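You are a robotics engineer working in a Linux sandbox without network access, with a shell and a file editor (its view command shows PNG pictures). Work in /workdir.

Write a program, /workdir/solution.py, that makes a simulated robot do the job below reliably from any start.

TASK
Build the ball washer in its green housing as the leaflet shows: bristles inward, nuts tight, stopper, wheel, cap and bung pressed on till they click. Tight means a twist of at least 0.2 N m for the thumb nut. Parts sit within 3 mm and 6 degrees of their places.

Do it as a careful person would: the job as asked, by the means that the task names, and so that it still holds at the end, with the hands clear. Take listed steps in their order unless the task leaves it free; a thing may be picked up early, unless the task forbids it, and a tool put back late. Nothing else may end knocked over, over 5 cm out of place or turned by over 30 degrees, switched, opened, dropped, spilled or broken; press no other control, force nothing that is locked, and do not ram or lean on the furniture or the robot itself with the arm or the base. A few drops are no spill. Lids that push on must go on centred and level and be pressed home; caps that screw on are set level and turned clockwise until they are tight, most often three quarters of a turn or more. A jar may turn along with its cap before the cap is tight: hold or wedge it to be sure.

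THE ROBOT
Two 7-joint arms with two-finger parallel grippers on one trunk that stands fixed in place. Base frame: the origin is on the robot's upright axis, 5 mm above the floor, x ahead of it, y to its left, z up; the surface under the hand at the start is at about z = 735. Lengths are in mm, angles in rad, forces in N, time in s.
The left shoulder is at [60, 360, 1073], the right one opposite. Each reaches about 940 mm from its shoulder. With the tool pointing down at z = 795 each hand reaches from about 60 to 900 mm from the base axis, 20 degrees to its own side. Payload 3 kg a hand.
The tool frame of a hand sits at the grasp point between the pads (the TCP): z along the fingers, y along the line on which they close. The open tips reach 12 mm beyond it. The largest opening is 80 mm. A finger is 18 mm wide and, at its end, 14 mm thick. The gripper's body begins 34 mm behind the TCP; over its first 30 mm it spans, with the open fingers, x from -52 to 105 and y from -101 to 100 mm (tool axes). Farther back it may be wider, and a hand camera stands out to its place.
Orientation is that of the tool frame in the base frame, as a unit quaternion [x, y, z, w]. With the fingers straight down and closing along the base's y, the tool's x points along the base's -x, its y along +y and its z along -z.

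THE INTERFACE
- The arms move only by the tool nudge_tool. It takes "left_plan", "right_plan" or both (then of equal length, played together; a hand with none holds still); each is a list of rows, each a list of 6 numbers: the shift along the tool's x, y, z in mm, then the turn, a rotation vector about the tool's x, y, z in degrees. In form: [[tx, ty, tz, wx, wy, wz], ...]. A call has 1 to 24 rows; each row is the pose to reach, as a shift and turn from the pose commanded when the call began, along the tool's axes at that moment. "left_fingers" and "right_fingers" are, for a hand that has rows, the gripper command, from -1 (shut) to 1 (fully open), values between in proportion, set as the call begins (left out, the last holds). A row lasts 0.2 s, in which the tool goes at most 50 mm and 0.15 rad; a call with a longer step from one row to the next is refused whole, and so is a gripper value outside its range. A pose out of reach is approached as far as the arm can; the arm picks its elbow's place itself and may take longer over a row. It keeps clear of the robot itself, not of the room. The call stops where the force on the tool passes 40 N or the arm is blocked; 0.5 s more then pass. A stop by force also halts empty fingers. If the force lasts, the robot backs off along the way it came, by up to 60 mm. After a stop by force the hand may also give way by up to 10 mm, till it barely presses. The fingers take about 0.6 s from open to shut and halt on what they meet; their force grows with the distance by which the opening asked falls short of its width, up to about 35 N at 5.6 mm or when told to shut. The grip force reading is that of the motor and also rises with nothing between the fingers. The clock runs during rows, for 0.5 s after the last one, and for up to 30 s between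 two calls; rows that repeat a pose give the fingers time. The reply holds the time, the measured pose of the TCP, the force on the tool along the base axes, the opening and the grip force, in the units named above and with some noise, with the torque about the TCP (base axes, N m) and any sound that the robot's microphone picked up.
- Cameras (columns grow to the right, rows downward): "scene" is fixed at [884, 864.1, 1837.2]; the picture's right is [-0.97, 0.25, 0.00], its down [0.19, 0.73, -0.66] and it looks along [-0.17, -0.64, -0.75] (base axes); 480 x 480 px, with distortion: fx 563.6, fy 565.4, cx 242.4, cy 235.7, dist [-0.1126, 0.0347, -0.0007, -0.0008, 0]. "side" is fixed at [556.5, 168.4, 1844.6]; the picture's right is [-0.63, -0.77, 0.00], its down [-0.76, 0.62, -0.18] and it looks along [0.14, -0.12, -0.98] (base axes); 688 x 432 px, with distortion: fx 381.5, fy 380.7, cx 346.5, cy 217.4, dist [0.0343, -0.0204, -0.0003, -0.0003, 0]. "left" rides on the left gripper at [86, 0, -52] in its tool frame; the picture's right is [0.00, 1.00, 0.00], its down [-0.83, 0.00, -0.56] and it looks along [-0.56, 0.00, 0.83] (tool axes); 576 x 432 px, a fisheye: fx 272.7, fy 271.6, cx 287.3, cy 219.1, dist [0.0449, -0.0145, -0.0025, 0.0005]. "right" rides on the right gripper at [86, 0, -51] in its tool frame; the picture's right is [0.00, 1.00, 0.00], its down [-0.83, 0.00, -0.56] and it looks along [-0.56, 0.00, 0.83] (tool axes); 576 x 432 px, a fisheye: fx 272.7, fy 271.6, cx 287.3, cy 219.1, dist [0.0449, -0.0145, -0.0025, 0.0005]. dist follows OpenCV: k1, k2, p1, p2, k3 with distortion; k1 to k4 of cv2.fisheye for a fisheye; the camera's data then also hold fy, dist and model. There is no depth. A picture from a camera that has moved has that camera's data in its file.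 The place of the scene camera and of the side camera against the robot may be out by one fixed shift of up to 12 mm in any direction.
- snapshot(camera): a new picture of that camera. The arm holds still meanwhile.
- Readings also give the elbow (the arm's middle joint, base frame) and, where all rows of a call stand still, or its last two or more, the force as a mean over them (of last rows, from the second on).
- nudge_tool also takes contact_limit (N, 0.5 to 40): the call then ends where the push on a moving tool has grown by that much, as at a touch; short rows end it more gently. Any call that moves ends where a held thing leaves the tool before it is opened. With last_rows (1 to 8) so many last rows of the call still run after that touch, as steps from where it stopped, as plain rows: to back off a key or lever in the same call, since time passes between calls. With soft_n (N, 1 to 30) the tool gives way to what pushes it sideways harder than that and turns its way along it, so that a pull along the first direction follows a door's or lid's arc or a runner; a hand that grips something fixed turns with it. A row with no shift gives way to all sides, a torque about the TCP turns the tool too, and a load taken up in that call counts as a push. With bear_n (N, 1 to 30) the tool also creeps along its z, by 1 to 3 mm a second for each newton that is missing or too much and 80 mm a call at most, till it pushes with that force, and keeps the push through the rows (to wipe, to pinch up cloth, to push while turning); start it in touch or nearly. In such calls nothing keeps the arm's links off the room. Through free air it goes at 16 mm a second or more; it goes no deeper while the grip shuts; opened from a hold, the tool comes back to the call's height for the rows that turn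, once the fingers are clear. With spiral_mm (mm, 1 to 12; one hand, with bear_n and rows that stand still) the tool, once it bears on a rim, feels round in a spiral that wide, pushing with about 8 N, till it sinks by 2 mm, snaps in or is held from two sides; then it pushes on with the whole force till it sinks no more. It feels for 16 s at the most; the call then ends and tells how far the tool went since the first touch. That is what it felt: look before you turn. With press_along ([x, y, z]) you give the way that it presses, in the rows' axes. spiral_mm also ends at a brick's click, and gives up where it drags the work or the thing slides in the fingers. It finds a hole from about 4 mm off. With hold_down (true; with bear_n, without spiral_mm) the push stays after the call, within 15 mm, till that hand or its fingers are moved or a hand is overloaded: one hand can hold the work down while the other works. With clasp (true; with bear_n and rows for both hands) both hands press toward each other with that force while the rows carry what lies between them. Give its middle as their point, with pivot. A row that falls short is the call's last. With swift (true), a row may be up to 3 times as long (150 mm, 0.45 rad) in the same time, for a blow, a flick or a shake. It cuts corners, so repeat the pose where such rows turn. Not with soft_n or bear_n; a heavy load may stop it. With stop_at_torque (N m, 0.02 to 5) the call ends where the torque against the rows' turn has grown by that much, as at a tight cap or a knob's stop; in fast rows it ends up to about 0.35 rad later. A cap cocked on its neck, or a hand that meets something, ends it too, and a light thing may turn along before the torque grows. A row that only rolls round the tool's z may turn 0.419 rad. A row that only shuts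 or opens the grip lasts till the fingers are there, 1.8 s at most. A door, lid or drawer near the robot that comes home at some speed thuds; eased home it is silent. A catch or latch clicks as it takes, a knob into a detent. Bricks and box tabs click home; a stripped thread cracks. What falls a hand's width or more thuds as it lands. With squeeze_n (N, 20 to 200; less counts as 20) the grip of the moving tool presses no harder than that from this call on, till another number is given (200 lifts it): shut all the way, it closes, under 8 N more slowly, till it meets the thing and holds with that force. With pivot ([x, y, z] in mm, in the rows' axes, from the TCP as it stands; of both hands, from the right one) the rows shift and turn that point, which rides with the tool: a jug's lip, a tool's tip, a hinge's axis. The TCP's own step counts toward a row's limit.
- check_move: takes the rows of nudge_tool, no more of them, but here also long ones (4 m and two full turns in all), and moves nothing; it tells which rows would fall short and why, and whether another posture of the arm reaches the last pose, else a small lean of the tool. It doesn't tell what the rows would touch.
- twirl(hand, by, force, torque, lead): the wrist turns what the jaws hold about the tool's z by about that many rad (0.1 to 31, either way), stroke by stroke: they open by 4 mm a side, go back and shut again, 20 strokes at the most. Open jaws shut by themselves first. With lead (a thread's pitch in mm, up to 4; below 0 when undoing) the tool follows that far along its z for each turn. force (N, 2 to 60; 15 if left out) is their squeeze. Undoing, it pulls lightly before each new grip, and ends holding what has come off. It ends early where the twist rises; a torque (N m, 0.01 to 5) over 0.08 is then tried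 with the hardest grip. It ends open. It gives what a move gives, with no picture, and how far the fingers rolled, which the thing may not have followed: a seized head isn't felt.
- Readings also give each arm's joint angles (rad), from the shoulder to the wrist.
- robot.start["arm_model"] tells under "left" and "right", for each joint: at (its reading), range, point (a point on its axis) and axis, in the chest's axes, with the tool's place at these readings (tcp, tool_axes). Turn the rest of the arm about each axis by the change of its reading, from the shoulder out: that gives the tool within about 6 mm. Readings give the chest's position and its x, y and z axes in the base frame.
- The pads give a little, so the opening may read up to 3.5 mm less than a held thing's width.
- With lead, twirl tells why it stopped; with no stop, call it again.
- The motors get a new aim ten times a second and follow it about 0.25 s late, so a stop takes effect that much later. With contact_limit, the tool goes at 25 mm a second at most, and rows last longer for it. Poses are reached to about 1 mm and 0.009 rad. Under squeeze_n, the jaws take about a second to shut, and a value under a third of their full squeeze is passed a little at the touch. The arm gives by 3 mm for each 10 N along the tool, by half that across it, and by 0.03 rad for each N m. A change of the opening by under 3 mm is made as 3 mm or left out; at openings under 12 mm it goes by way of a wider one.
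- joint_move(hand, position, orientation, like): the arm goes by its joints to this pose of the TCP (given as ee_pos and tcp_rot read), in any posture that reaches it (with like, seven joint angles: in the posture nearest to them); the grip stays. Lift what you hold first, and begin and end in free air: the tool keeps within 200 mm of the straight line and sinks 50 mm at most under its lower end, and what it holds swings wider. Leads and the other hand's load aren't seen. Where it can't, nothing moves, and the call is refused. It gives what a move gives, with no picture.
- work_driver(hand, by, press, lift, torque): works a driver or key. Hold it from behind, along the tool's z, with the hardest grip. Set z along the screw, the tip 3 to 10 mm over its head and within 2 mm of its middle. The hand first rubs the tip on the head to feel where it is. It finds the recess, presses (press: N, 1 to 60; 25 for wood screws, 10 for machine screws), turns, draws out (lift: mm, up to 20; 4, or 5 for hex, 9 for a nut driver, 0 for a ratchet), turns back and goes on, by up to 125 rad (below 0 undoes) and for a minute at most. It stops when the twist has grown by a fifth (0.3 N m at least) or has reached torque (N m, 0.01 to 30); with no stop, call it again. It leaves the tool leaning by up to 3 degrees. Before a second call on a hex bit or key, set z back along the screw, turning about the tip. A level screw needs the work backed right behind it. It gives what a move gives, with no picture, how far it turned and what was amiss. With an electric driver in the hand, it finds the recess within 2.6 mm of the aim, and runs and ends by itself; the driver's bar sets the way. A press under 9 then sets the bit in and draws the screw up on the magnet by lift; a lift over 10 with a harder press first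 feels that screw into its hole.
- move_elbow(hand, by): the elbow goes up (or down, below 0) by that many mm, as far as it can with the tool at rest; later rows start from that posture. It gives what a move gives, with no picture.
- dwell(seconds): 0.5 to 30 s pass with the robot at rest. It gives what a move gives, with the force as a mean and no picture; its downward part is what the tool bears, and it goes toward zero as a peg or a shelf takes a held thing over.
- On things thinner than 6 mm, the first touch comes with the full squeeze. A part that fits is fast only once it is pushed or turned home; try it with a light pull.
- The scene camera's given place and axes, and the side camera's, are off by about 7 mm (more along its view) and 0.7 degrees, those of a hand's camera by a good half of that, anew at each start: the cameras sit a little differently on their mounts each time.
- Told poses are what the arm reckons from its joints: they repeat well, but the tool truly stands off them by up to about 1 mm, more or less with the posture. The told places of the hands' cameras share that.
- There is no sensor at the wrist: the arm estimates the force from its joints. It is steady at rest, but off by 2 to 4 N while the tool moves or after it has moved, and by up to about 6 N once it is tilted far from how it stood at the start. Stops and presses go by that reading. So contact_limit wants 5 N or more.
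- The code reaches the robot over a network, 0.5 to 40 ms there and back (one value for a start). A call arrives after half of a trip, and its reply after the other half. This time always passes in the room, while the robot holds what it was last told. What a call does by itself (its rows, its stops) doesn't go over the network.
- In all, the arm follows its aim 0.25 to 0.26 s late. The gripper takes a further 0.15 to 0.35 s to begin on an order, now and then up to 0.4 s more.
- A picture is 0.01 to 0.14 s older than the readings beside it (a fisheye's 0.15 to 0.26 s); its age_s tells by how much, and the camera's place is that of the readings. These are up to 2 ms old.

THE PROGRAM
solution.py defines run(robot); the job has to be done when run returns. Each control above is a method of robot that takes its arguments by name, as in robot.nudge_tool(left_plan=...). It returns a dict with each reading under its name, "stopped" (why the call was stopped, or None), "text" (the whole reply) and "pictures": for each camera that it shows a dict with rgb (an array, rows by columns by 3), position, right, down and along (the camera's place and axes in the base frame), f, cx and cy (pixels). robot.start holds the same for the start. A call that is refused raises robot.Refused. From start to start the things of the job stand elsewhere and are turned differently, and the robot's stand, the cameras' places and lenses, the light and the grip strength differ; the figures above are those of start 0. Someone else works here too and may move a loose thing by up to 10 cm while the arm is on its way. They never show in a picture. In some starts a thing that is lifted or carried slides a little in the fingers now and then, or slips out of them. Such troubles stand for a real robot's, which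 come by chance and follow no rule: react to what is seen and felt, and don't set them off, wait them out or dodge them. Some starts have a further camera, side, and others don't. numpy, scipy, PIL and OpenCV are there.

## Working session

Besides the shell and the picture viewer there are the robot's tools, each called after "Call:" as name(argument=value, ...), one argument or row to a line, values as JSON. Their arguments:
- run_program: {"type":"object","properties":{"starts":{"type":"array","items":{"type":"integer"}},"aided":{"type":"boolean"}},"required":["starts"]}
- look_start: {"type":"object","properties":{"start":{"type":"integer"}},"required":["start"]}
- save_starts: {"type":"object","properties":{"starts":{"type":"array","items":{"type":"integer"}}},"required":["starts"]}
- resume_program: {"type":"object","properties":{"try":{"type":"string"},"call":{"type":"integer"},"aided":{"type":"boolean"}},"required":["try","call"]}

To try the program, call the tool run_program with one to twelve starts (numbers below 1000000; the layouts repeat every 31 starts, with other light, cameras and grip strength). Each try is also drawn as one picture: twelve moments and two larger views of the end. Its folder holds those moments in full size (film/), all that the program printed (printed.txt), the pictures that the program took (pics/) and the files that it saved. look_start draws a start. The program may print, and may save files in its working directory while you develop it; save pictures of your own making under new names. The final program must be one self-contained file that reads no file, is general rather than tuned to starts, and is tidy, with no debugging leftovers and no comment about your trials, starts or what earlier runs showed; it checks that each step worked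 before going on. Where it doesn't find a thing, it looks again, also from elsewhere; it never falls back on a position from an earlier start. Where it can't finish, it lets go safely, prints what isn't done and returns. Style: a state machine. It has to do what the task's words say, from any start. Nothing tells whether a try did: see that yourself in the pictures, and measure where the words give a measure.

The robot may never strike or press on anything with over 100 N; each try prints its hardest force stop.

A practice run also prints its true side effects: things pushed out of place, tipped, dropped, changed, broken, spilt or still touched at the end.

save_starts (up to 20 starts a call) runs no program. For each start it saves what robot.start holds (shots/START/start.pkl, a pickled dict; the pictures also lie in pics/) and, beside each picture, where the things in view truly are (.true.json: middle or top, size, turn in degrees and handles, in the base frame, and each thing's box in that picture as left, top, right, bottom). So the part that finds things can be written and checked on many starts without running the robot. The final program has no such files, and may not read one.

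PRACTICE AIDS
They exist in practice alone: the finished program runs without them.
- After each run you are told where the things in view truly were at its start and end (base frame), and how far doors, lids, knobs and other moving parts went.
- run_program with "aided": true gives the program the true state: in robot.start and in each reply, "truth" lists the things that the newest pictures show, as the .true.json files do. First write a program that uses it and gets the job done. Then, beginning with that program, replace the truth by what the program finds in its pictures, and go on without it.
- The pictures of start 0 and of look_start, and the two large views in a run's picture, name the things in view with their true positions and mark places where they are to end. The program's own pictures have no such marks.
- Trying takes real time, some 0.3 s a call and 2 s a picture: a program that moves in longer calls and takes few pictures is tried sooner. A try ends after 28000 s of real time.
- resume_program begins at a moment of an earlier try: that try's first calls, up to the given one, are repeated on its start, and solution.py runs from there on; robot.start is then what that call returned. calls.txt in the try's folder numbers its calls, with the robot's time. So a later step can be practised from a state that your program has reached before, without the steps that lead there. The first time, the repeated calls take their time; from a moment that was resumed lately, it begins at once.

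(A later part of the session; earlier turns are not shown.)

```bash
cd /workdir && cat src/30_vision.py src/40_arm.py
```

```text
# ----------------------------------------------------------------------------------------------
# Vision: shapes are fitted to the edges in the pictures of the hand cameras
# ----------------------------------------------------------------------------------------------

USUAL_WOOD = (4.8, 0.3, 0.41)


def camera_pose(picture):
    left, _, right = np.linalg.svd(np.array([picture[k] for k in ("right", "down", "along")]).T)
    return pose(picture["position"], left @ right)


def sample(image, pixels):
    """The image's values at pixels of any array shape."""
    flat = np.asarray(pixels, np.float32).reshape(-1, 2)
    count = len(flat)
    flat = np.vstack([flat, np.zeros((1024 - count % 1024, 2), np.float32)]).reshape(-1, 1024, 2)
    values = cv2.remap(image, flat, None, cv2.INTER_LINEAR)
    values = values.reshape(-1, *image.shape[2:])[:count]
    return values.reshape(*np.shape(pixels)[:-1], *image.shape[2:])


class View:
    """A picture, with the poses of its camera and of the tool that carries it."""

    def __init__(self, picture, tool, mount, width):
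        self.tool, self.mount, self.width = tool, mount, width
        self.focal = np.array([picture["f"], picture.get("fy", picture["f"])])
        self.centre = np.array([picture["cx"], picture["cy"]])
        self.lens = np.append(picture.get("dist", []), np.zeros(5))
        self.fisheye = picture.get("model") == "fisheye"
        self.rgb = cv2.GaussianBlur(np.asarray(picture["rgb"], np.float32), (0, 0), 0.7)
        self.size = np.array(self.rgb.shape[1::-1])
        level = cv2.GaussianBlur(self.rgb.mean(axis=2), (0, 0), 5)[..., None] + 35
        dx, dy = (cv2.Scharr(self.rgb, -1, *order) / (32 * level) for order in ((1, 0), (0, 1)))
        self.slopes = np.dstack([(a * b).sum(axis=2) for a, b in ((dx, dx), (dx, dy), (dy, dy))])

    @cached_property
    def hues(self):
        red, green, blue = np.moveaxis(np.log(self.rgb + 8), -1, 0)
        hues = np.dstack([(red + green + blue) / 3, red - green, green - blue])
        wood = cv2.inRange(hues, (3.8, 0.1, 0.24), (9.0, 0.55, 0.8)) > 0
        return hues - (np.median(hues[wood], axis=0) if wood.mean() > 0.03 else np.float32(USUAL_WOOD))

    @cached_property
    def speckle(self):
        """How much the picture changes in all directions at once, from 0 to 1."""
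        xx, xy, yy = np.moveaxis(cv2.GaussianBlur(self.slopes, (0, 0), 1.5), -1, 0)
        weaker = np.sqrt(np.maximum((xx + yy) / 2 - np.hypot((xx - yy) / 2, xy), 0))
        return weaker / (weaker + 0.05)

    def mask(self, colour):
        masks = [cv2.inRange(self.hues, np.float32(low), np.float32(high)) for low, high in colour]
        return cv2.blur(np.float32(np.max(masks, axis=0) / 255), (3, 3))

    @property
    def camera(self):
        return self.tool @ self.mount

    def pixels(self, local):
        """Where points of the camera's own frame lie in the picture."""
        k = self.lens
        x, y, z = np.moveaxis(local, -1, 0)
        if self.fisheye:
            out = np.hypot(x, y) + 1e-9
            angle = np.arctan2(out, z)
            scale = angle * np.polyval([*k[3::-1], 1], angle ** 2) / out
            x, y = x * scale, y * scale
        else:
            depth = np.maximum(z, 0.6 * np.hypot(x, y) + 1e-6)
            x, y = x / depth, y / depth
            square = x * x + y * y
            scale = np.polyval([k[4], k[1], k[0], 1], square) + 2 * (k[2] * y + k[3] * x)
            x, y = x * scale + k[3] * square, y * scale + k[2] * square
        return np.stack([x, y], axis=-1) * self.focal + self.centre

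    def project(self, points):
        return self.pixels(apply(inverse(self.camera), points))

    def shows(self, points, others=()):
        """Which points are in the picture, and behind neither the hand nor one of the others."""
        pixels = self.project(points)
        seen = ((pixels > 5) & (pixels < self.size - 6)).all(axis=1)
        if self.fisheye:
            seen &= norm((pixels - self.centre) / self.focal, axis=1) < IMAGE_CIRCLE
        for shape, frame in [*others, *hand_bodies(self.tool, self.width)]:
            back = inverse(frame)
            seen[seen] = ~shape.hides(apply(back, points[seen]), (back @ self.camera)[:3, 3], 0.4)
        return seen

    def outline(self, shape, frame, others=()):
        """The visible edge points of a shape: in its frame, as pixels, and their normals there."""
        eye = (inverse(frame) @ self.camera)[:3, 3]
        points, tangents = shape.outline(eye)
        seen = ~shape.hides(points, eye)
        if shape is not FINGER_MARKS:
            seen &= self.shows(apply(frame, points), others)
        pixels = self.project(apply(frame, points))
        along = self.project(apply(frame, points + tangents * 0.1)) - pixels
        length = norm(along, axis=1, keepdims=True)
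        seen &= length[:, 0] > 0.035 * self.focal[0] / norm(points - eye, axis=1)
        self.seen = seen
        return points[seen], pixels[seen], (along[seen, ::-1] * (1, -1) / length[seen])

    def contrast(self, pixels, normals):
        """How much the picture looks like an edge with that normal, from 0 to 1."""
        xx, xy, yy = np.moveaxis(sample(self.slopes, pixels), -1, 0)
        u, v = np.moveaxis(normals, -1, 0)
        across = xx * u * u + 2 * xy * u * v + yy * v * v
        strength = np.sqrt(np.maximum(across - 3 * (xx + yy - across), 0))
        return strength / (strength + 0.08)

    def bristle_contrast(self, shape, frame, others):
        """How much more speckled the picture is on a shape's bristles than on the rest of it."""
        seen = (~shape.hides(shape.skin, (inverse(frame) @ self.camera)[:3, 3])
                & self.shows(apply(frame, shape.skin), others))
        speckle = sample(self.speckle, self.project(apply(frame, shape.skin[seen])))
        return ((speckle - 0.4) * (shape.bristly[seen] - 0.5)).sum() / (seen.sum() + 10)

    def edges_near(self, pixels, normals, reach):
        """The likeliest edge along each normal: its offset and its weight."""
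        steps = np.arange(-reach - 1, reach + 1.1, 0.5)
        profile = self.contrast(pixels[:, None] + normals[:, None] * steps[:, None], normals[:, None])
        profile = cv2.GaussianBlur(profile / (1 - profile), (5, 1), 1.0)
        before, here, after = profile[:, :-2], profile[:, 1:-1], profile[:, 2:]
        quality = np.where((here >= before) & (here > after) & (here > 0.2), here / (1 + here), 0)
        best = np.argmax(quality * np.exp(-0.5 * (steps[1:-1] / (0.7 * reach)) ** 2), axis=1)
        before, here, after, quality = (values[np.arange(len(best)), best]
                                        for values in (before, here, after, quality))
        fraction = np.clip((after - before) / (4 * here - 2 * (before + after) + 1e-9), -0.5, 0.5)
        return steps[best + 1] + 0.5 * fraction, quality


class Match:
    """Edge points of a shape, paired with the edges found near them in one view."""

    def __init__(self, view, shape, frame, others, reach):
        self.view = view
        self.points, pixels, self.normals = view.outline(shape, frame, others)
        self.offsets = self.weights = np.zeros(0)
        if len(pixels):
            self.offsets, self.weights = view.edges_near(pixels, self.normals, reach)
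        self.found = pixels + self.normals * self.offsets[:, None]

    def errors(self, frame_in_camera):
        pixels = self.view.pixels(apply(frame_in_camera, self.points))
        return ((pixels - self.found) * self.normals).sum(axis=1)

    def agreeing(self):
        return (self.weights > 0.22) & (np.abs(self.offsets) < 1.1)


def robust_step(errors, weights, state, spread, tolerance):
    """One Gauss-Newton step that discounts errors over the tolerance (pixels) and keeps each
    number of the state within about its spread of zero."""
    now = errors(state)
    slopes = np.array([(errors(state + step) - now) / 1e-3 for step in np.eye(len(state)) * 1e-3]).T
    prior = np.diag(1 / np.square(spread))
    change = np.zeros(len(state))
    for scale in (2, 1.5, 1, 1, 1):
        trust = weights / (1 + ((now + slopes @ change) / (scale * tolerance)) ** 2) ** 2
        weighted = slopes.T * trust
        change = -np.linalg.solve(weighted @ slopes + prior, weighted @ now + prior @ state)
    return state + change


def refine(sights, spread, reaches):
    """The state at which the shapes lie on their edges, and the matches that it rests on.

    sights(state) lists view, shape, its frame, and the bodies that may hide it."""
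    state = np.zeros(len(spread))
    for reach in reaches:
        matches = [Match(*sight, reach) for sight in sights(state)]

        def errors(trial):
            return np.concatenate([match.errors(inverse(view.camera) @ frame)
                                   for match, (view, _, frame, _) in zip(matches, sights(trial))])

        weights = np.concatenate([match.weights for match in matches])
        state = robust_step(errors, weights, state, spread, max(0.7, reach / 3))
    return state


def support(views, shape, frame, others=()):
    """The share of a shape's visible edges that the pictures bear out."""
    agreeing = np.concatenate([Match(view, shape, frame, others, 2).agreeing() for view in views])
    return agreeing.sum() / (len(agreeing) + 10)


def fit(views, shape, frame, spread, reaches=(4, 3, 2, 2), others=(), about=None):
    """The frame that fits best; it may shift along and turn about the axes of `about`."""
    about = frame if about is None else about
    within = inverse(about) @ frame

    def placed(state):
        return about @ pose(state[:3], turn(state[3:])) @ within

    return placed(refine(lambda state: [(view, shape, placed(state), others) for view in views],
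                         np.maximum(spread, 1e-3), reaches))


def fit_free(views, kind, frame, others, reaches=(4, 3, 2, 2)):
    """The frame of a part that may lie at any slant."""
    return fit(views, kind.shape, frame, (3, 3, 3, 8, 8, 0 if kind.round else 8), reaches, others,
               about=frame @ pose(kind.shape.middle))


def lattice(reach, step, heights=(0,)):
    line = np.arange(-np.ceil(reach / step), np.ceil(reach / step) + 1) * step
    return np.stack(np.meshgrid(line, line, heights), axis=-1).reshape(-1, 3)


def edge_scores(view, shape, frame, shifts, others=()):
    """How well a shape lies on edges after each of many small shifts."""
    points, _, normals = view.outline(shape, frame, others)
    if len(points) < 12:
        return np.zeros(len(shifts))
    some = slice(None, None, len(points) // 80 + 1)
    pixels = view.project(apply(frame, points[some]) + shifts[:, None])
    return view.contrast(pixels, normals[some]).mean(axis=1) * len(points) / (len(points) + 10)


def best_shift(views, shape, frames, shifts, others=()):
    """The best of the frames after the best of the shifts, and its score."""
    scores = np.mean([[edge_scores(view, shape, frame, shifts, others) for frame in frames]
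                      for view in views], axis=0)
    which, shift = np.unravel_index(np.argmax(scores), scores.shape)
    return shifted(frames[which], shifts[shift]), scores.max()


def colour_guesses(views, kind, middle, reach, count):
    """The places about a middle at which the views show most of a kind's colour."""
    size = norm(kind.inside[:, :2], axis=1).max()
    places = middle + lattice(reach, 4 if size < 90 else 8)
    yaws = kind.yaws if size > 20 else (0,)
    total, weight = np.zeros((len(yaws), len(places))), np.full(len(places), 0.2)
    for view in views:
        mask, tops = view.mask(kind.colour), places + kind.inside.mean(axis=0)
        shown = view.shows(tops)
        nearness = np.minimum(1, (300 / norm(tops[shown] - view.camera[:3, 3], axis=1)) ** 3)
        weight[shown] += nearness
        for row, yaw in zip(total, yaws):
            for points, worth in ((kind.inside, 1.0), (kind.outside, -0.8)):
                pixels = view.project(places[shown, None] + apply(upright(0, yaw), points))
                row[shown] += worth * nearness * sample(mask, pixels).mean(axis=1)
    scores, guesses = total.max(axis=0) / weight, []
    while len(guesses) < count and scores.max() > 0.2:
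        best = np.argmax(scores)
        guesses.append((upright(places[best], yaws[np.argmax(total[:, best])]), scores[best]))
        scores[norm(places - places[best], axis=1) < 14 + size / 2] = 0
    return guesses


def nearest_views(views, point, count=3):
    showing = [view for view in views if view.shows(point[None])[0]]
    return sorted(showing, key=lambda view: norm(view.camera[:3, 3] - point))[:count]


def pin_down(views, kind, guess, others=(), reach=8.0, turns=(0,)):
    """The frame of an upright thing that stands near a guess, and its support."""
    frames = [guess @ upright(0, angle) for angle in turns]
    frame, _ = best_shift(views, kind.shape, frames, lattice(reach, 1.3), others)
    frame = fit(views, kind.shape, frame, (3, 3, 0.1, 0, 0, 0 if kind.round else 3), others=others)
    return frame, support(views, kind.shape, frame, others)


def find(views, kind, middle, reach, others=(), count=1):
    """The frames of the things of a kind that stand within a reach of a middle, the surest first."""
    turns = (0,) if kind.round else (-6, -4, -2, 0, 2, 4, 6) if kind is COVER else kind.yaws
    found = []
    for guess, colour in colour_guesses(views, kind, middle, reach, count + 3):
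        near = nearest_views(views, apply(guess, kind.inside.mean(axis=0)))
        frame, share = pin_down(near, kind, guess, others, turns=turns)
        found.append((share + 0.5 * colour, share, frame))
    found.sort(key=lambda entry: -entry[0])
    find.last = found
    frames = []
    for score, share, frame in found:
        if share > 0.4 and score > 0.7 and all(norm((frame - other)[:3, 3]) > 20 for other in frames):
            frames.append(frame)
    return frames[:count]


def finger_sights(views):
    return [(view, FINGER_MARKS, view.tool @ frame, ())
            for view in views for frame in finger_frames(view.width)]


def calibrate(views, guess):
    """The camera's true mount and the housing's frame, from views of it and of the own fingers."""
    shifts = lattice(13, 1.0, np.arange(-13, 13.1))
    scores = sum(edge_scores(view, shape, frame, -shifts @ view.tool[:3, :3].T)
                 for view, shape, frame, _ in finger_sights(views[:3]))
    mount = shifted(views[0].mount, shifts[np.argmax(scores)])

    def sights(state):
        for view in views:
            view.mount = moved(mount, state[6:], np.zeros(3))
        frame = moved(rough, state[:6], rough[:3, 3])
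        return [(view, HOUSING, frame, ()) for view in views] + finger_sights(views)

    rough = guess
    sights(np.zeros(12))
    rough, _ = best_shift(views, RIM, [guess], lattice(40, 2.5, np.arange(-40, 41, 4)))
    rough, _ = best_shift(views, HOUSING, [upright(rough[:3, 3], yaw) for yaw in BODY.yaws],
                          lattice(1.5, 1.5))
    housing = sights(refine(sights, (9, 9, 9, 0.01, 0.01, 3, 2, 2, 2, 0.8, 0.8, 0.8),
                            (7, 6, 5, 4, 3, 2, 2)))[0][2]
    return views[0].mount, housing


# ----------------------------------------------------------------------------------------------
# The arms
# ----------------------------------------------------------------------------------------------

SHOULDER = np.array([60.0, -360.0, 1073.0])     # the right one
UPPER_ARM, FOREARM, FOREARM_CRANK = 326.6, 392.8, 12.1
WRIST_OFFSET, HAND_LENGTH = 88.0, 207.0
FINGERS_DOWN = np.diag([1.0, -1.0, -1.0])
WRIST_SKIN = np.array([(along, aside, -58 if along < 20 else -35) for along in range(-160, 41, 12)
                       for aside in range(-96, 97, 12)], float)
MOST_STRETCH, MOST_ROWS = 715.0, 24


class Trouble(Exception):
    """A step has not worked."""


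def attitude(facing, lean):
    """Tool axes with the camera's side toward a heading and the fingers leaning that way."""
    return turn(UP * facing) @ turn((0, -lean, 0)) @ FINGERS_DOWN


class Arm:
    def __init__(self, robot, name):
        self.robot, self.name = robot, name
        self.sense = 1 if name == "right" else -1
        self.shoulder = SHOULDER * (1, self.sense, 1)
        self.read(robot.start)
        camera = camera_pose(robot.snapshot(camera=name)["pictures"][name])
        tool = pose(self.tool[:3, 3], camera[:3, :3] @ CAMERA_AXES.T)
        self.mount = self.told_mount = inverse(tool) @ camera
        self.rest = pose((400, -500 * self.sense, 1040), attitude(180, 0))

    def read(self, reply):
        own = {key.partition("_")[2]: value for key, value in reply.items()
               if key.startswith(self.name + "_")}
        self.tool = pose(own["ee_pos"], Rotation.from_quat(own["tcp_rot"]).as_matrix())
        self.width = own["width"]
        self.force = np.array(own.get("mean force", own["contact_force"]))
        self.moment = np.array(own["moment"])
        self.elbow = np.array(own["elbow"])
        self.stopped = bool(reply["stopped"]) or "out of reach" in reply["text"]
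        self.text = reply["text"]
        self.news = [line[:90] for line in self.text.split("\n") if not line.startswith(("left", "right", "chest", "clock"))]  #dev

    def look(self):
        picture = self.robot.snapshot(camera=self.name)["pictures"][self.name]
        return View(picture, camera_pose(picture) @ inverse(self.told_mount), self.mount, self.width)

    def bearing(self, point):
        return heading(point - self.shoulder)

    def posture(self, tools):
        """Wrist, forearm and wrist hinge for a stack of tool poses, with the elbow up."""
        along = tools[:, :3, 2]
        forearm = flange = tools[:, :3, 3] - HAND_LENGTH * along - self.shoulder
        aside = unit(np.cross(UP, flange))
        for _ in range(4):
            hinge = np.cross(unit(forearm), along)
            hinge = hinge * np.sign(dot(hinge, aside))[:, None] + 0.15 * aside
            wrist = flange - WRIST_OFFSET * unit(np.cross(along, hinge))
            stretch = norm(wrist, axis=1, keepdims=True)
            dip = np.radians(FOREARM_CRANK) + np.arccos(np.minimum(
                1, (FOREARM ** 2 + stretch ** 2 - UPPER_ARM ** 2) / (2 * FOREARM * stretch)))
            forearm = np.cos(dip) * unit(wrist) + np.sin(dip) * unit(np.cross(aside, wrist))
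        return wrist + self.shoulder, forearm, unit(hinge)

    def strain(self, tools):
        """How awkward each of a stack of tool poses is; infinite where it is out of reach."""
        wrist, forearm, hinge = self.posture(tools)
        across, closing, along = np.moveaxis(tools[:, :3, :3], -1, 0)
        out = np.cross(along, hinge)
        stretch = norm(wrist - self.shoulder, axis=1)
        roll = np.degrees(np.arctan2(dot(closing, out), -dot(across, out)))
        roll = np.abs(wrap(self.sense * roll + 45))
        bend = np.degrees(np.arctan2(dot(forearm, out), dot(forearm, along)))
        skew = np.degrees(np.abs(dot(along, unit(np.cross(UP, wrist - self.shoulder)))))
        strain = (0.002 * roll + 0.03 * skew + 0.06 * np.maximum(0, stretch - 695)
                  + 0.05 * np.maximum(0, roll - 135) + 0.04 * np.maximum(0, 10 - bend))
        return np.where((stretch < MOST_STRETCH) & (roll < 165) & (bend > -24) & (skew < 25), strain, np.inf)

    def within_reach(self, tool):
        """The pose, drawn toward the shoulder as far as the arm needs."""
        wrist = self.posture(tool[None])[0][0] - self.shoulder
        excess = norm(wrist[:2]) - np.sqrt(MOST_STRETCH ** 2 - wrist[2] ** 2)
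        return shifted(tool, -polar(max(0.0, excess), heading(wrist)))

    def skin(self, tool):
        """Points on the hand, without its fingers, and under the wrist and forearm."""
        wrist, forearm, hinge = self.posture(tool[None])
        return np.vstack([apply(tool, HAND_SKIN),
                          wrist + WRIST_SKIN @ np.vstack([forearm, hinge, UP])])

    def lean_and_facing(self, tool):
        """The lean as a rotation vector, and the facing within the wrist's range."""
        lean = swing(-UP, tool[:3, 2])
        middle = self.bearing(tool[:3, 3]) - 135 * self.sense
        return np.append(lean, middle + wrap(heading(turn(-lean) @ tool[:3, 0]) - middle))

    def way(self, start, end, stride=42.0):
        """The poses, one a row, from one pose to another."""
        first, last = self.lean_and_facing(start), self.lean_and_facing(end)
        shift, change = end[:3, 3] - start[:3, 3], last - first
        count = int(max(norm(shift) / stride, norm(change) / 7.5)) + 1
        poses = []
        for share in np.arange(1, count + 1) / count:
            *lean, facing = first + change * share
            poses.append(pose(start[:3, 3] + shift * share, turn(lean) @ attitude(facing, 0)))
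        return poses

    def follow(self, poses, opening=None, start=None, **options):
        """Runs through the poses, one a row; tells whether it came to the end."""
        if opening is not None:
            options[self.name + "_fingers"] = float(np.clip(opening / 40 - 1, -1, 1))
        start = self.tool if start is None else start
        for first in range(0, len(poses), MOST_ROWS):
            steps = [inverse(start) @ target for target in poses[first:first + MOST_ROWS]]
            rows = [np.append(step[:3, 3], turn_vector(step)).tolist() for step in steps]
            self.read(self.robot.nudge_tool(**{self.name + "_plan": rows}, **options))
            if self.stopped:
                return False
            start = start @ steps[-1]
        return True

    def move(self, *targets, stride=42.0, rest=1, **options):
        poses = [self.tool]
        for target in targets:
            poses += self.way(poses[-1], target, stride)
        return self.follow(poses[1:] + poses[-1:] * rest, **options)

    def settle(self, target, **options):
        """Moves through free air, and makes up for what the arm falls short."""
        for _ in range(3):
            if not self.move(target, rest=2, **options):
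                raise Trouble(f"the {self.name} hand met something")
            miss = inverse(target) @ self.tool
            if norm(miss[:3, 3]) < 0.45 and norm(turn_vector(miss)) < 0.3:
                break

    def set_fingers(self, opening, **options):
        self.follow([self.tool], opening, **options)

    def push(self, force, rows=10, **options):
        """Presses straight down with a force."""
        self.follow([self.tool] * rows, bear_n=force, press_along=(-self.tool[2, :3]).tolist(), **options)

    def lift_elbow(self):
        """Brings the elbow back up where it has swung out to one side."""
        line = unit(self.posture(self.tool[None])[0][0] - self.shoulder)
        out = np.cross(np.cross(line, self.elbow - self.shoulder), line)
        highest = norm(out) * norm(line[:2])
        if out[2] < 0.92 * highest:
            self.read(self.robot.move_elbow(hand=self.name, by=float(highest - out[2])))

    def aimed(self, point, distance, facing, lean):
        """The tool's pose with the camera looking at a point."""
        camera = pose(0, attitude(facing, lean)) @ self.mount
        return pose(point - apply(camera, UP * distance), attitude(facing, lean))

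    def over(self, point, distance):
        """A pose in reach from which the camera looks down on a point."""
        bearing, far = self.bearing(point), norm((point - self.shoulder)[:2])
        return self.aimed(point - polar(max(0, far - 880), bearing), distance,
                          bearing - 10 * self.sense, np.interp(far, (500, 750), (8, 26)))
```

```bash
cd /workdir && cat src/50_plan.py src/55_fallen.py src/60_bench.py
```

```text
# ----------------------------------------------------------------------------------------------
# Planning: which arm takes a part, and how
# ----------------------------------------------------------------------------------------------

LEANS = (-15, -8, 0, 8, 15, 20, 25, 30, 35, 40, 44, 48)
FACINGS = np.arange(0, 360, 7.5)


class Relief:
    """A map of how high things stand on the table, each widened by a margin."""
    CORNER, CELLS, SCALE = np.array([50.0, -1100.0]), (4400, 2500), 2.0

    def __init__(self, bodies, table, margin):
        self.table = table
        self.tenths = np.zeros(self.CELLS, np.uint16)
        patches = []
        for shape, frame in bodies:
            if tilt_of(frame) > 10:
                points = apply(frame, shape.edges[:, :3])
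                patches += [(point[2] + radius, [point], radius + 2, False)
                            for point, radius in zip(points, shape.edges[:, 6])]
                continue
            for x, y, radius, bore, _, top in shape.tubes:
                middle = (radius + bore) / 2 if bore > 20 else 0
                patches.append((frame[2, 3] + top, apply(frame, spots(middle, 0, 60) + (x, y, 0)),
                                radius - middle, False))
            for corners, top in shape.plans:
                patches.append((frame[2, 3] + top, apply(frame, np.pad(corners, ((0, 0), (0, 1)))), 0, True))
        for top, line, girth, filled in sorted(patches, key=lambda patch: patch[0]):
            cells = np.int32((np.array(line)[:, :2] - self.CORNER) * self.SCALE * 16)
            value = max(0.0, 10 * (top - table))
            thickness = max(1, int(2 * (girth + margin) * self.SCALE))
            cv2.polylines(self.tenths, [cells], True, value, thickness, shift=4)
            if filled:
                cv2.fillConvexPoly(self.tenths, cells, value, shift=4)

    def above(self, points):
        """How high each of the points is over what stands under it."""
        column, row = np.moveaxis(np.int32((points[..., :2] - self.CORNER) * self.SCALE + 0.5), -1, 0)
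        heights = self.tenths[row.clip(0, self.CELLS[0] - 1), column.clip(0, self.CELLS[1] - 1)]
        return points[..., 2] - heights / 10 - self.table

    def room(self, points):
        """How far the points could sink."""
        return self.above(points).min()


class Site:
    """The room that a hand has round one part."""

    def __init__(self, bodies, own, table):
        self.for_fingers = Relief(bodies, table, 0.0)
        self.for_hand = Relief(bodies + own, table, 4.0)
        self.for_ease = Relief(bodies + own, table, 12.0)

    def lack(self, arm, tool, opening):
        """How much higher the hand has to stay, and how much higher it would like to."""
        fingers = np.vstack([apply(tool @ frame, FINGER_SKIN) for frame in finger_frames(opening)])
        skin = arm.skin(tool)
        return (max(0.0, 0.8 - self.for_fingers.room(fingers), 3 - self.for_hand.room(skin)),
                max(0.0, 8 - self.for_ease.room(skin)))

    def costs(self, arm, tools, opening, drop=0.0, rise=100.0):
        """How bad each of a stack of tool poses is; infinite where it can't be taken."""
        higher = tools.copy()
        higher[:, 2, 3] += rise
        costs = np.maximum(arm.strain(tools), arm.strain(higher))
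        for index in np.flatnonzero(np.isfinite(costs)):
            must, wish = self.lack(arm, tools[index], opening)
            costs[index] += np.inf if must > drop else 0.1 * must + 0.1 * np.clip(wish - must, 0, 10)
        return costs


def grasp_pose(frame, grip, facing, lean):
    """The tool's pose with its pads on an upright part."""
    axes = attitude(facing, lean)
    height = grip.lowest + PAD_HALF * (abs(axes[2, 0]) + abs(axes[2, 2]))
    return pose(frame[:3, 3] + UP * height + axes @ (0, grip.aside, -PAD_MIDDLE), axes)


@dataclass
class Plan:
    cost: float
    arm: Arm = None
    grip: Grip = None
    lean: float = 0.0
    pick_facing: float = 0.0
    place_facing: float = 0.0


def ratings(arms, kind, frame, site, drop=0.0):
    """For each arm, grip and lean, the facings at a part's frame and what each costs."""
    table = {}
    for (number, grip), lean in itertools.product(enumerate(kind.grips), LEANS):
        if abs(lean) <= grip.most_lean:
            facings = np.add(grip.facings or FACINGS, yaw_of(frame))
            tools = np.array([grasp_pose(frame, grip, facing, lean) for facing in facings])
            for arm in arms:
                table[arm, number, lean] = facings, site.costs(arm, tools, grip.opening, drop)
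    return table


def best_plan(kind, picks, places):
    """The cheapest way to carry a part between two rated frames in one grip."""
    best = Plan(np.inf)
    for (arm, number, lean), (pick_facings, pick_costs) in picks.items():
        place_facings, place_costs = places[arm, number, lean]
        if kind.round:
            pick, place = np.argmin(pick_costs), np.argmin(place_costs)
        else:
            pick = place = np.argmin(pick_costs + place_costs)
        cost = pick_costs[pick] + place_costs[place] + 0.05 * abs(lean)
        if cost < best.cost:
            best = Plan(cost, arm, kind.grips[number], lean, pick_facings[pick], place_facings[place])
    return best



def stroke_plan(table):
    """The arm, lean and facings (clockwise) of the best stroke that turns a rated nut."""
    options = []
    for (arm, _, lean), (facings, costs) in table.items():
        for first, count in itertools.product(range(len(facings)), range(4, 22)):
            which = np.arange(first, first - count, -1)
            options.append((costs[which].max() + 0.05 * abs(lean) + 25 / count, arm, lean, facings[which]))
    return min(options, key=lambda option: option[0])


# ----------------------------------------------------------------------------------------------
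# Finding a part that has fallen, and may lie in any position
# ----------------------------------------------------------------------------------------------

SHADED_WOOD = [((-2, -0.1, -0.15), (0.35, 0.2, 0.25))]
FLIPS = [(0, 0, 0), (180, 0, 0), (0, 180, 0), (0, 0, 180)]


class Trace:
    """What one view says for and against a part, drawn on the plane of the table."""
    STEP = 2.0

    def __init__(self, view, kind, middle, reach, bench):
        points = middle + lattice(reach, self.STEP)
        self.eye, self.corner = view.camera[:3, 3], points[0]
        pixels = view.project(points)
        own, ground = (sample(view.mask(colour), pixels) for colour in (kind.colour, SHADED_WOOD + GREEN))
        values = np.maximum(0.4 - 1.4 * ground, 2 * own - 1)
        for other, frame in [(LEAFLET, bench.fixtures[LEAFLET.shape]), *bench.known()]:
            if norm((frame[:3, 3] - middle)[:2]) < reach + 150 or other is LEAFLET:
                back = inverse(frame)
                behind = other.shape.hides(apply(back, points), apply(back, self.eye), 1.5)
                if other.colour is not kind.colour and kind.colour is not GREY:
                    behind &= own < 0.5
                values[behind] = np.minimum(values[behind], -0.1)
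        values[~view.shows(points)] = 0
        side = int(np.sqrt(len(points)))
        self.map = cv2.GaussianBlur(np.float32(values).reshape(side, side), (0, 0), 0.7)

    def at(self, points):
        rays = points - self.eye
        on_table = self.eye[:2] + rays[..., :2] * ((self.corner[2] - self.eye[2]) / rays[..., 2:])
        return sample(self.map, (on_table - self.corner[:2]) / self.STEP)


class Hunt:
    """The search for one part in a few views of one place."""

    def __init__(self, views, kind, middle, reach, bench):
        self.views, self.kind, self.reach, self.bench = views, kind, reach, bench
        self.middle = np.append(middle[:2], bench.table)
        self.size = norm(kind.shape.skin - kind.shape.middle, axis=1).max()
        self.traces = [Trace(view, kind, self.middle, reach + self.size + 60, bench) for view in views]
        self.relief = Relief(bench.bodies(), bench.table, 0.0)
        self.random = np.random.default_rng(0)
        self.points = self.random.permutation(kind.shape.skin)[:100] - kind.shape.middle

    def leads(self, count):
        """The points at which all views show something of the part's colour."""
        feet = self.middle + lattice(self.reach, 4)
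        points = (feet - UP * self.relief.above(feet)[:, None])[:, None] + UP * [[6], [16], [28]]
        scores = np.mean([trace.at(points + aside) for trace in self.traces for aside in spots(5, 0, 5)], axis=0)
        leads = []
        while len(leads) < count and scores.max() > 0.1:
            leads.append(points.reshape(-1, 3)[np.argmax(scores)])
            scores[norm((feet - leads[-1])[:, :2], axis=1) < 15 + self.size] = 0
        return leads

    def cover(self, points):
        """How well clouds of points lie within the traces, and rest on what is under them."""
        heights = self.relief.above(points)
        return (np.mean([trace.at(points) for trace in self.traces], axis=(0, -1))
                - (heights < -3).mean(axis=-1) - 0.03 * np.maximum(0, heights.min(axis=-1) - 2))

    def swarm(self, lead):
        """Frames near a lead that cover the traces best: many random ones climb, and the worst drop out."""
        turns = Rotation.random(1500, self.random).as_matrix()
        places = lead + self.random.normal(size=(len(turns), 3)) * self.size * (0.5, 0.5, 0.15)
        scores = np.full(len(turns), -np.inf)
        for spread in np.geomspace(0.3, 0.03, 50):
            steps = self.random.normal(size=(2, len(turns), 3)) * spread
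            new_turns, new_places = Rotation.from_rotvec(steps[0]).as_matrix() @ turns, places + steps[1] * self.size / 2
            new_scores = self.cover(self.points @ new_turns.transpose(0, 2, 1) + new_places[:, None])
            better = new_scores > scores
            turns[better], places[better], scores[better] = new_turns[better], new_places[better], new_scores[better]
            kept = np.argsort(-scores)[:int(0.93 * len(turns))]
            turns, places, scores = turns[kept], places[kept], scores[kept]
        frames = []
        for axes, place in zip(turns, places):
            if all(abs(axes[:, 2] @ frame[:3, 2]) < 0.95 for frame in frames):
                frames.append(pose(place, axes))
        return frames[:2]

    def merit(self, frame, others):
        """How well edges, colours and bristles bear a frame out."""
        shape = self.kind.shape
        return (support(self.views, shape, frame, others) + 0.5 * self.cover(apply(frame, self.points + shape.middle))
                + np.mean([view.bristle_contrast(shape, frame, others) for view in self.views]))

    def best(self, leads):
        """The likeliest frame near any of the leads, and its merit."""
        shape, found = self.kind.shape, [(0.0, None)]
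        for rough in itertools.chain(*map(self.swarm, leads)):
            others = self.bench.around(rough)
            for flip in FLIPS[:2 if self.kind.round else 4]:
                frame = rough @ pose(0, turn(flip)) @ pose(-shape.middle)
                frame, _ = best_shift(self.views, shape, [frame], lattice(3, 1.5, (-3, -1.5, 0, 1.5, 3)), others)
                frame = fit_free(self.views, self.kind, frame, others, (6, 4, 3, 2, 2))
                found.append((self.merit(frame, others), frame))
        self.found = found  #dev
        return max(found, key=lambda entry: entry[0])

# ----------------------------------------------------------------------------------------------
# What is known of the things on the table
# ----------------------------------------------------------------------------------------------

TRAY_HOLES = {BUSH: (0, -47), GROOVE_BRUSH: (50, -40), POST: (50, 35)}      # from the cap
RACK_PITCH = 47.0


@dataclass(eq=False)
class Part:
    kind: Kind
    frame: np.ndarray
    seat: np.ndarray = None         # set once it is built in
    turns: float = 0.0              # how far a nut has been screwed on
    tight: bool = False


class Bench:
    def __init__(self, housing):
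        self.housing = housing
        self.table = housing[2, 3]
        self.fixtures = {HOUSING: housing}
        self.parts = []

    def bodies(self, without=None):
        return [*self.fixtures.items(),
                *((part.kind.shape, part.frame) for part in self.parts if part is not without)]

    def known(self):
        return [(part.kind, part.frame) for part in self.parts]

    def around(self, frame, without=None):
        """The bodies that may hide something at a frame."""
        return [(shape, place) for shape, place in self.bodies(without)
                if shape is not LEAFLET.shape and norm((place - frame)[:2, 3]) < 210]

    def site(self, part, frame):
        return Site(self.bodies(part), [(part.kind.shape, frame)], self.table)

    def all_of(self, kind):
        return [part for part in self.parts if part.kind is kind]

    def missing(self):
        return [kind for kind, seats in STEPS if len(self.all_of(kind)) < len(seats)]

    def take_stock(self, views):
        """Finds the leaflet, the holders and the parts."""
        for frame, _ in colour_guesses(views, LEAFLET, apply(self.housing, (260, 0, 0)), 200, 1):
            self.fixtures[LEAFLET.shape] = frame
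        holders = [(Shape().tube(900, 0, 18, edges=""), self.housing)]
        for kind, seats in STEPS:
            if kind in self.missing() and kind not in TRAY_HOLES:
                frames = find(views, kind, self.housing[:3, 3] + UP * kind.stands, 580,
                              holders if kind.stands else (), len(seats))
                self.parts = [part for part in self.parts if part.kind is not kind]
                self.parts += [Part(kind, frame) for frame in frames]
        self.find_rack(views)
        self.find_tray(views)

    def find_rack(self, views):
        brushes = self.all_of(STIFF_BRUSH) + self.all_of(SOFT_BRUSH)
        if len(brushes) == 6:
            feet = np.array(sorted((part.frame[:3, 3] for part in brushes), key=lambda foot: foot[1]))
            yaw = heading(feet[-1] - feet[0]) - 90
            self.fixtures[RACK] = upright((*feet.mean(axis=0)[:2], self.table), yaw)
            for part in brushes:
                part.frame = upright(part.frame[:3, 3], yaw)

    def find_tray(self, views):
        for cap, bung in zip(self.all_of(CAP), self.all_of(BUNG)):
            tray = upright((*cap.frame[:2, 3], self.table), heading((bung.frame - cap.frame)[:3, 3]) - 90)
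            self.fixtures[TRAY] = tray
            for kind in set(TRAY_HOLES) & set(self.missing()):
                guess = tray @ pose((*TRAY_HOLES[kind], kind.stands))
                frame, share = pin_down(nearest_views(views, guess[:3, 3]), kind, guess, [(TRAY, tray)])
                if share > 0.35:
                    self.parts.append(Part(kind, frame))
```

```bash
cd /workdir && cat src/70_machine.py; cat build.sh; cat dev/recorder.py
```

```text
# ----------------------------------------------------------------------------------------------
# The state machine
# ----------------------------------------------------------------------------------------------

RUN_DOWN = 5.3
WORK_AREA = np.array([740.0, 0.0, 735.0])


class State(Enum):
    SURVEY = auto()
    CHOOSE = auto()
    APPROACH = auto()
    GRASP = auto()
    CARRY = auto()
    INSERT = auto()
    PRESS = auto()
    SCREW = auto()
    TIGHTEN = auto()
    RELEASE = auto()
    VERIFY = auto()
    FINISH = auto()
    DONE = auto()


class Assembly:
    def __init__(self, robot):
        self.robot = robot
        self.arms = [Arm(robot, "right"), Arm(robot, "left")]
        self.bench = self.part = self.seat = self.plan = self.held = self.goal = None

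    def run(self):
        state = State.SURVEY
        while state is not State.DONE:
            state = getattr(self, state.name.lower())()

    @property
    def arm(self):
        return self.plan.arm

    @property
    def kind(self):
        return self.part.kind

    def travel(self, arm, target, opening=None):
        """Up, across and down, with the other arm out of the way."""
        for other in self.arms:
            if other is not arm and target is not arm.rest and norm((other.tool - other.rest)[:3, 3]) > 20:
                self.travel(other, other.rest)
        level = max(arm.tool[2, 3], target[2, 3])
        carrying = self.held is not None and arm is self.arm
        if self.bench:
            relief = Relief(self.bench.bodies(self.part if carrying else None), self.bench.table, 12)
            below = box_skin((-9, 9), (-55, 55), (0, TIP), 12)
            if carrying:
                below = np.vstack([below, apply(self.held, self.kind.shape.edges[:, :3])])
            across = arm.way(*(raised(tool, level - tool[2, 3]) for tool in (arm.tool, target)), stride=20)
            level += 15 - min(relief.room(np.vstack([arm.skin(tool), apply(tool, below)])) for tool in across)
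        ends = [arm.within_reach(raised(tool, max(0.0, level - tool[2, 3]))) for tool in (arm.tool, target)]
        if not arm.move(ends[0], *ends, ends[1], stride=30 if carrying else 42, opening=opening):
            raise Trouble(f"the {arm.name} arm was stopped on its way")
        arm.lift_elbow()
        arm.settle(target, stride=25)

    def survey(self):
        arm = self.arms[0]
        self.travel(arm, arm.aimed(WORK_AREA, 380, 185, -5))
        guess = colour_guesses([arm.look()], BODY, WORK_AREA, 320, 1)[0][0]
        middle, views, frames = guess[:3, 3], [], []
        for arm in self.arms:
            bearing, close = arm.bearing(middle), []
            nearer = middle - polar(max(0, norm((middle - arm.shoulder)[:2]) - 780), bearing)
            for tool in (arm.aimed(nearer, 270, bearing + 180, 0),
                         arm.aimed(nearer, 270, bearing - 90 * arm.sense, 10), arm.over(middle, 275)):
                self.travel(arm, tool)
                close.append(arm.look())
            arm.mount, guess = calibrate(close, guess)
            note("housing", guess[:3, 3], yaw_of(guess), support(close, HOUSING, guess))  #dev
            frames.append(guess)
            views.append(close[-1])
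            places = [middle + (x, y * arm.sense, 0) for x, y in ((-110, -190), (50, -250), (20, -400))]
            for tool in [*(arm.over(place, 285) for place in places),
                         arm.aimed(middle + (-90, -290 * arm.sense, 0), 305, 180, 0)]:
                self.travel(arm, tool)
                views.append(arm.look())
        self.bench = Bench(upright(np.mean(frames, axis=0)[:3, 3], yaw_of(np.mean(frames, axis=0))))
        self.bench.take_stock(views)
        note("missing", [k.name for k in self.bench.missing()])  #dev
        return State.CHOOSE

    def rate(self, part, frame, drop=0.0):
        return ratings(self.arms, part.kind, frame, self.bench.site(part, frame), drop)

    def choose(self):
        keep(self)  #dev
        for kind, seats in STEPS:
            parts = self.bench.all_of(kind)
            free = [seat for seat in seats if all(part.seat is not seat for part in parts)]
            if free:
                break
            if kind is NUT and not all(nut.tight for nut in parts):
                self.part = min(parts, key=lambda nut: (nut.tight, nut.turns >= RUN_DOWN))
                return State.SCREW if self.part.turns < RUN_DOWN else State.TIGHTEN
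        else:
            return State.FINISH
        loose = [part for part in parts if part.seat is None]
        picks = [self.rate(part, part.frame) for part in loose]
        places = [self.rate(loose[0], self.bench.housing @ seat, kind.drop) for seat in free]
        plans = [[best_plan(kind, pick, place) for pick in picks] for place in places]
        order = min(itertools.permutations(range(len(loose))),
                    key=lambda order: sum(min(row[which].cost, 30) for row, which in zip(plans, order)))
        self.part, self.seat, self.plan = loose[order[0]], free[0], plans[0][order[0]]
        note("==", kind.name, self.seat[:2, 3], self.arm.name, self.plan.lean, self.plan.pick_facing, self.plan.place_facing, self.plan.grip.width, self.plan.cost)  #dev
        return State.APPROACH

    def pick_pose(self):
        plan = self.plan
        facing = plan.pick_facing
        if plan.grip.facings:
            facing += wrap(4 * (yaw_of(self.part.frame) - facing)) / 4
        return grasp_pose(self.part.frame, plan.grip, facing, plan.lean)

    def approach(self):
        part, grip = self.part, self.plan.grip
        clear = self.kind.shape.height - grip.lowest + 12
        others, views = self.bench.around(part.frame, part), []
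        self.travel(self.arm, raised(self.pick_pose(), clear + 60), opening=80)
        for height in (clear + 60, clear):
            self.arm.settle(raised(self.pick_pose(), height), stride=20)
            views.append(self.arm.look())
            frame, share = pin_down(views[-1:], self.kind, part.frame, others, 5)
            note("seen", (frame - part.frame)[:3, 3], yaw_of(frame) - yaw_of(part.frame), share)  #dev
            if share < 0.35:
                self.travel(self.arm, self.arm.over(part.frame[:3, 3], 260))
                frames = find([self.arm.look()], self.kind, part.frame[:3, 3], 130, others, 3)
                part.frame = [frame for frame in frames if all(
                    norm((frame - other.frame)[:3, 3]) > 15 for other in self.bench.parts if other is not part)][0]
                return State.CHOOSE
            part.frame = frame
        return State.GRASP

    def grasp(self):
        arm, grip, tool = self.arm, self.plan.grip, self.pick_pose()
        arm.set_fingers(grip.opening)
        for aside in (0, 1, -1, 2, -2):
            tool = self.pick_pose() @ pose((0, aside, 0))
            arm.settle(raised(tool, self.kind.shape.height - grip.lowest + 4))
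            arm.move(tool, stride=4, rest=2, contact_limit=8)
            if (arm.tool - tool)[2, 3] < 2.5:
                break
        else:
            raise Trouble("the fingers don't get round it")
        self.held = self.taken = inverse(arm.tool) @ self.part.frame
        arm.set_fingers(0)
        note("width", arm.width, grip.width, arm.force)  #dev
        arm.move(raised(tool, 25), stride=6)
        self.see_held(arm.look())
        return State.CARRY

    def see_held(self, view):
        frame = fit([view], self.kind.shape, view.tool @ self.taken, (0.3, 0.5, 0.15, 0.7, 2, 0.7), (8, 6, 4, 3, 2, 2),
                    about=view.tool)
        held = inverse(view.tool) @ frame
        change = held @ inverse(self.taken)  #dev
        note("held", change[:3, 3], turn_vector(change), support([view], self.kind.shape, frame), view.width)  #dev
        self.held = held
        if view.width < self.plan.grip.width - 5:
            raise Trouble("lost it")

    def place_pose(self, height):
        """The tool's pose with the held part upright, that high over its goal."""
        axes = attitude(self.plan.place_facing, self.plan.lean)
        axes = turn(swing(axes @ self.held[:3, 2], UP)) @ axes
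        if not self.kind.round:
            axes = turn(UP * (yaw_of(self.goal) - heading(axes @ self.held[:3, 0]))) @ axes
        return pose(self.goal[:3, 3] + UP * height - axes @ self.held[:3, 3], axes)

    def carry(self):
        self.goal = self.bench.housing @ self.seat
        self.travel(self.arm, self.place_pose(self.kind.entry + 25))
        for height in (8, 3):
            view = self.arm.look()
            self.see_held(view)
            others = self.bench.around(self.goal, self.part)[1:] + [(self.kind.shape, view.tool @ self.held)]
            housing = fit([view], HOUSING, self.bench.housing, (1, 1, 0.3, 0.03, 0.03, 0.1), others=others)
            note("goal", (housing @ self.seat - self.goal)[:3, 3], support([view], HOUSING, housing, others))  #dev
            self.goal = housing @ self.seat
            self.arm.settle(self.place_pose(self.kind.entry + height), stride=10)
        return State.INSERT

    def height(self):
        return (self.arm.tool @ self.held - self.goal)[2, 3]

    def insert(self):
        arm = self.arm
        drop, _ = self.bench.site(self.part, self.goal).lack(arm, self.place_pose(0), self.plan.grip.opening)
        arm.move(self.place_pose(drop if drop else -6), stride=2.5, contact_limit=7)
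        note("insert", drop, self.height(), arm.force, arm.news)  #dev
        if self.height() > drop + 3 + 5 * (self.kind is NUT):
            arm.look()  #dev
            arm.push(10, spiral_mm=4)
            note("spiral", self.height(), arm.force, arm.news)  #dev
        if self.kind.clicks:
            arm.push(30)
            note("press", self.height(), arm.force, arm.news)  #dev
        arm.look()  #dev
        return State.RELEASE

    def release(self):
        arm = self.arm
        self.part.frame = arm.tool @ self.held
        arm.move(raised(arm.tool, max(0, arm.force[2] - 2) / 1.9))
        arm.set_fingers(self.plan.grip.opening)
        self.held = None
        arm.move(raised(arm.tool, 45), stride=8, rest=2)
        return State.VERIFY

    def verify(self):
        view = self.arm.look()
        others = self.bench.around(self.goal, self.part)
        frame, _ = best_shift([view], self.kind.shape, [self.goal], lattice(1, 1, np.arange(-8, 20)), others)
        frame = fit([view], self.kind.shape, frame, (2, 2, 3, 1, 1, 0 if self.kind.round else 2), others=others)
        note("verify", (inverse(self.goal) @ frame)[:3, 3], tilt_of(frame), support([view], self.kind.shape, frame, others))  #dev
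        self.part.frame, self.part.seat = self.bench.housing @ self.seat, self.seat
        if sum(p.seat is not None for p in self.bench.parts) >= LAST: return State.FINISH  #dev
        return State.CHOOSE

    def reach_for_nut(self, nut):
        """Brings open fingers round a nut; gives the arm and the poses of a stroke."""
        cost, arm, lean, facings = stroke_plan(self.rate(nut, nut.frame))
        note("stroke", arm.name, lean, facings[0], facings[-1], cost)  #dev
        first = grasp_pose(nut.frame, NUT.grips[0], facings[0], lean)
        self.travel(arm, raised(first, 30), opening=NUT.grips[0].opening)
        arm.settle(first, stride=4, contact_limit=10)
        return arm, first, (facings[0] - facings[-1]) % 360

    def stroke(self, arm, first, angle, step=7.5, push=0.0, **options):
        """Turns the nut clockwise and comes back open; tells whether it came to the end."""
        def poses(start, end, step):
            angles = np.linspace(start, end, int(abs(end - start) / step - 1e-6) + 2)[1:]
            return [moved(first, np.append((0, 0, 0), -UP * angle), self.part.frame[:3, 3]) for angle in angles]

        if norm((arm.tool - first)[:3, 3]) > 1.2 or norm(turn_vector(inverse(first) @ arm.tool)) > 1:
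            note("resettle", (arm.tool - first)[:3, 3])  #dev
            arm.settle(first)
        arm.set_fingers(0)
        forth = [raised(tool, -push) for tool in poses(0, angle, step)]
        ended = arm.follow(forth, start=first, **options)
        note("turn", ended, arm.width, arm.force, truth_of(NUT, arm.tool))  #dev
        last = forth[-1] if ended else arm.tool
        angle = (yaw_of(first) - yaw_of(last) + 90) % 360 - 90
        self.part.turns += angle / 360
        arm.set_fingers(NUT.grips[0].opening)
        if not arm.follow(poses(angle, 0, 7.5) + [first], start=last):
            raise Trouble("the fingers caught beside a nut")
        return ended

    def screw(self):
        arm, first, angle = self.reach_for_nut(self.part)
        while self.part.turns < RUN_DOWN:
            self.stroke(arm, first, min(angle, 360 * (RUN_DOWN - self.part.turns) + 5), push=1.5 if self.part.turns < 1 else 0.2)
        arm.move(raised(arm.tool, 30), stride=8)
        arm.look()  #dev
        return State.CHOOSE

    def tighten(self):
        arm, first, angle = self.reach_for_nut(self.part)
        for _ in range(int(np.ceil(600 / angle))):
            self.stroke(arm, first, angle, step=5)
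        stops = [not self.stroke(arm, first, min(angle, 48), step=2, stop_at_torque=0.22) for _ in range(8)]
        for _ in range(3):
            self.stroke(arm, first, min(angle, 48), step=1)
        self.part.tight = sum(stops) >= 3
        arm.move(raised(arm.tool, 30), stride=8)
        arm.look()  #dev
        return State.CHOOSE

    def finish(self):
        for arm in self.arms:
            self.travel(arm, arm.rest)
        return State.DONE


def run(robot):
    Assembly(robot).run()
#!/bin/bash
# build.sh [experiment.py] : library for offline work, and solution.py with the recorder
cd /workdir
cat src/*.py > dev/lib.py
cat src/*.py $@ dev/recorder.py > solution.py


# ---- development recorder (not part of the final program) ----
import pickle as _pickle, traceback as _tb, time as _time
class _Rec:
    def __init__(s, r):
        s._r = r; s.start = r.start; s.Refused = r.Refused; s.log = [("start", {}, s._strip(r.start))]
    def _strip(s, rep):
        rep = dict(rep)
        rep["pictures"] = {k: {a: b for a, b in p.items() if a != "rgb"} for k, p in (rep.get("pictures") or {}).items()}
        return rep
    def __getattr__(s, name):
        def call(**kw):
            try: rep = getattr(s._r, name)(**kw)
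            except s.Refused as e:
                s.log.append((name, kw, {"refused": str(e)})); raise
            s.log.append((name, kw, s._strip(rep))); return rep
        return call
_run = run
_states = []
def note(*a):
    import sys
    A = sys._getframe(1).f_locals.get("self")
    if isinstance(A, Assembly) and A.part:
        _states.append(dict(call=len(_rec.log) - 1, tag=a[0], kind=A.kind.name, frame=A.part.frame, held=A.held, goal=A.goal, tool=A.arm.tool))
    print(f"[{len(_rec.log)-1}]", *[np.round(x, 1 if np.ndim(x) else 2).tolist() if isinstance(x, (np.ndarray, float, np.floating)) else x for x in a], file=open("notes.txt", "a"), flush=True)
def truth_of(kind, frame):
    T = [t for t in _rec.log[-1][2].get("truth", []) if kind.name in t["name"]]
    if not T: return None
    t = min(T, key=lambda t: norm(t["centre"] - frame[:3, 3]))
    return t["foot_top_z"][0], t["yaw"], [c.get("tilt") for c in _rec.log[-1][2]["truth"] if "cover" in c["name"]]
_kept = []
def _named(cls): return {k: v for k, v in globals().items() if isinstance(v, cls)}
def keep(A):
    shapes = {id(v): k for k, v in _named(Shape).items()}; shapes[id(LEAFLET.shape)] = "LEAFLET.shape"
    kinds = {id(v): k for k, v in _named(Kind).items()}
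    _kept.append(dict(call=len(_rec.log) - 1 + (RESUME['call'] + 1 if 'RESUME' in globals() else 0), done=sum((p.seat is not None) + p.tight for p in A.bench.parts), mounts={a.name: a.mount.tolist() for a in A.arms},
        fixtures={shapes[id(k)]: v.tolist() for k, v in A.bench.fixtures.items()},
        parts=[(kinds[id(p.kind)], p.frame.tolist(), None if p.seat is None else [s is p.seat for s in dict(STEPS)[p.kind]].index(True), p.turns, p.tight) for p in A.bench.parts]))
def _resumed(A):
    for a in A.arms: a.mount = np.array(RESUME["mounts"][a.name])
    A.bench = Bench(np.array(RESUME["fixtures"]["HOUSING"]))
    A.bench.fixtures = {eval(k): np.array(v) for k, v in RESUME["fixtures"].items()}
    for k, f, n, *more in RESUME["parts"]:
        seat = None if n is None else dict(STEPS)[eval(k)][n]
        A.bench.parts.append(Part(eval(k), np.array(f) if n is None else A.bench.housing @ seat, seat, *more))
    return State.CHOOSE
def run(robot):
    global _rec
    _rec = _Rec(robot); t = _time.process_time()
    if "RESUME" in globals():
        _rec.start = robot.dwell(seconds=0.5); _rec.log[0] = ("start", {}, _rec._strip(_rec.start)); Assembly.survey = _resumed
    try: _run(_rec)
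    except Exception:
        print(_tb.format_exc()[-400:]); note("crash", _tb.format_exc()[-600:])
        _rec.dwell(seconds=2)
        for c in ("left", "right", "scene"): _rec.snapshot(camera=c)
    finally:
        _pickle.dump(_rec.log, open("rec.pkl", "wb")); _pickle.dump(_kept, open("kept.pkl", "wb")); _pickle.dump(_states, open("states.pkl", "wb"))
        print("cpu", round(_time.process_time() - t), "calls", len(_rec.log))
```

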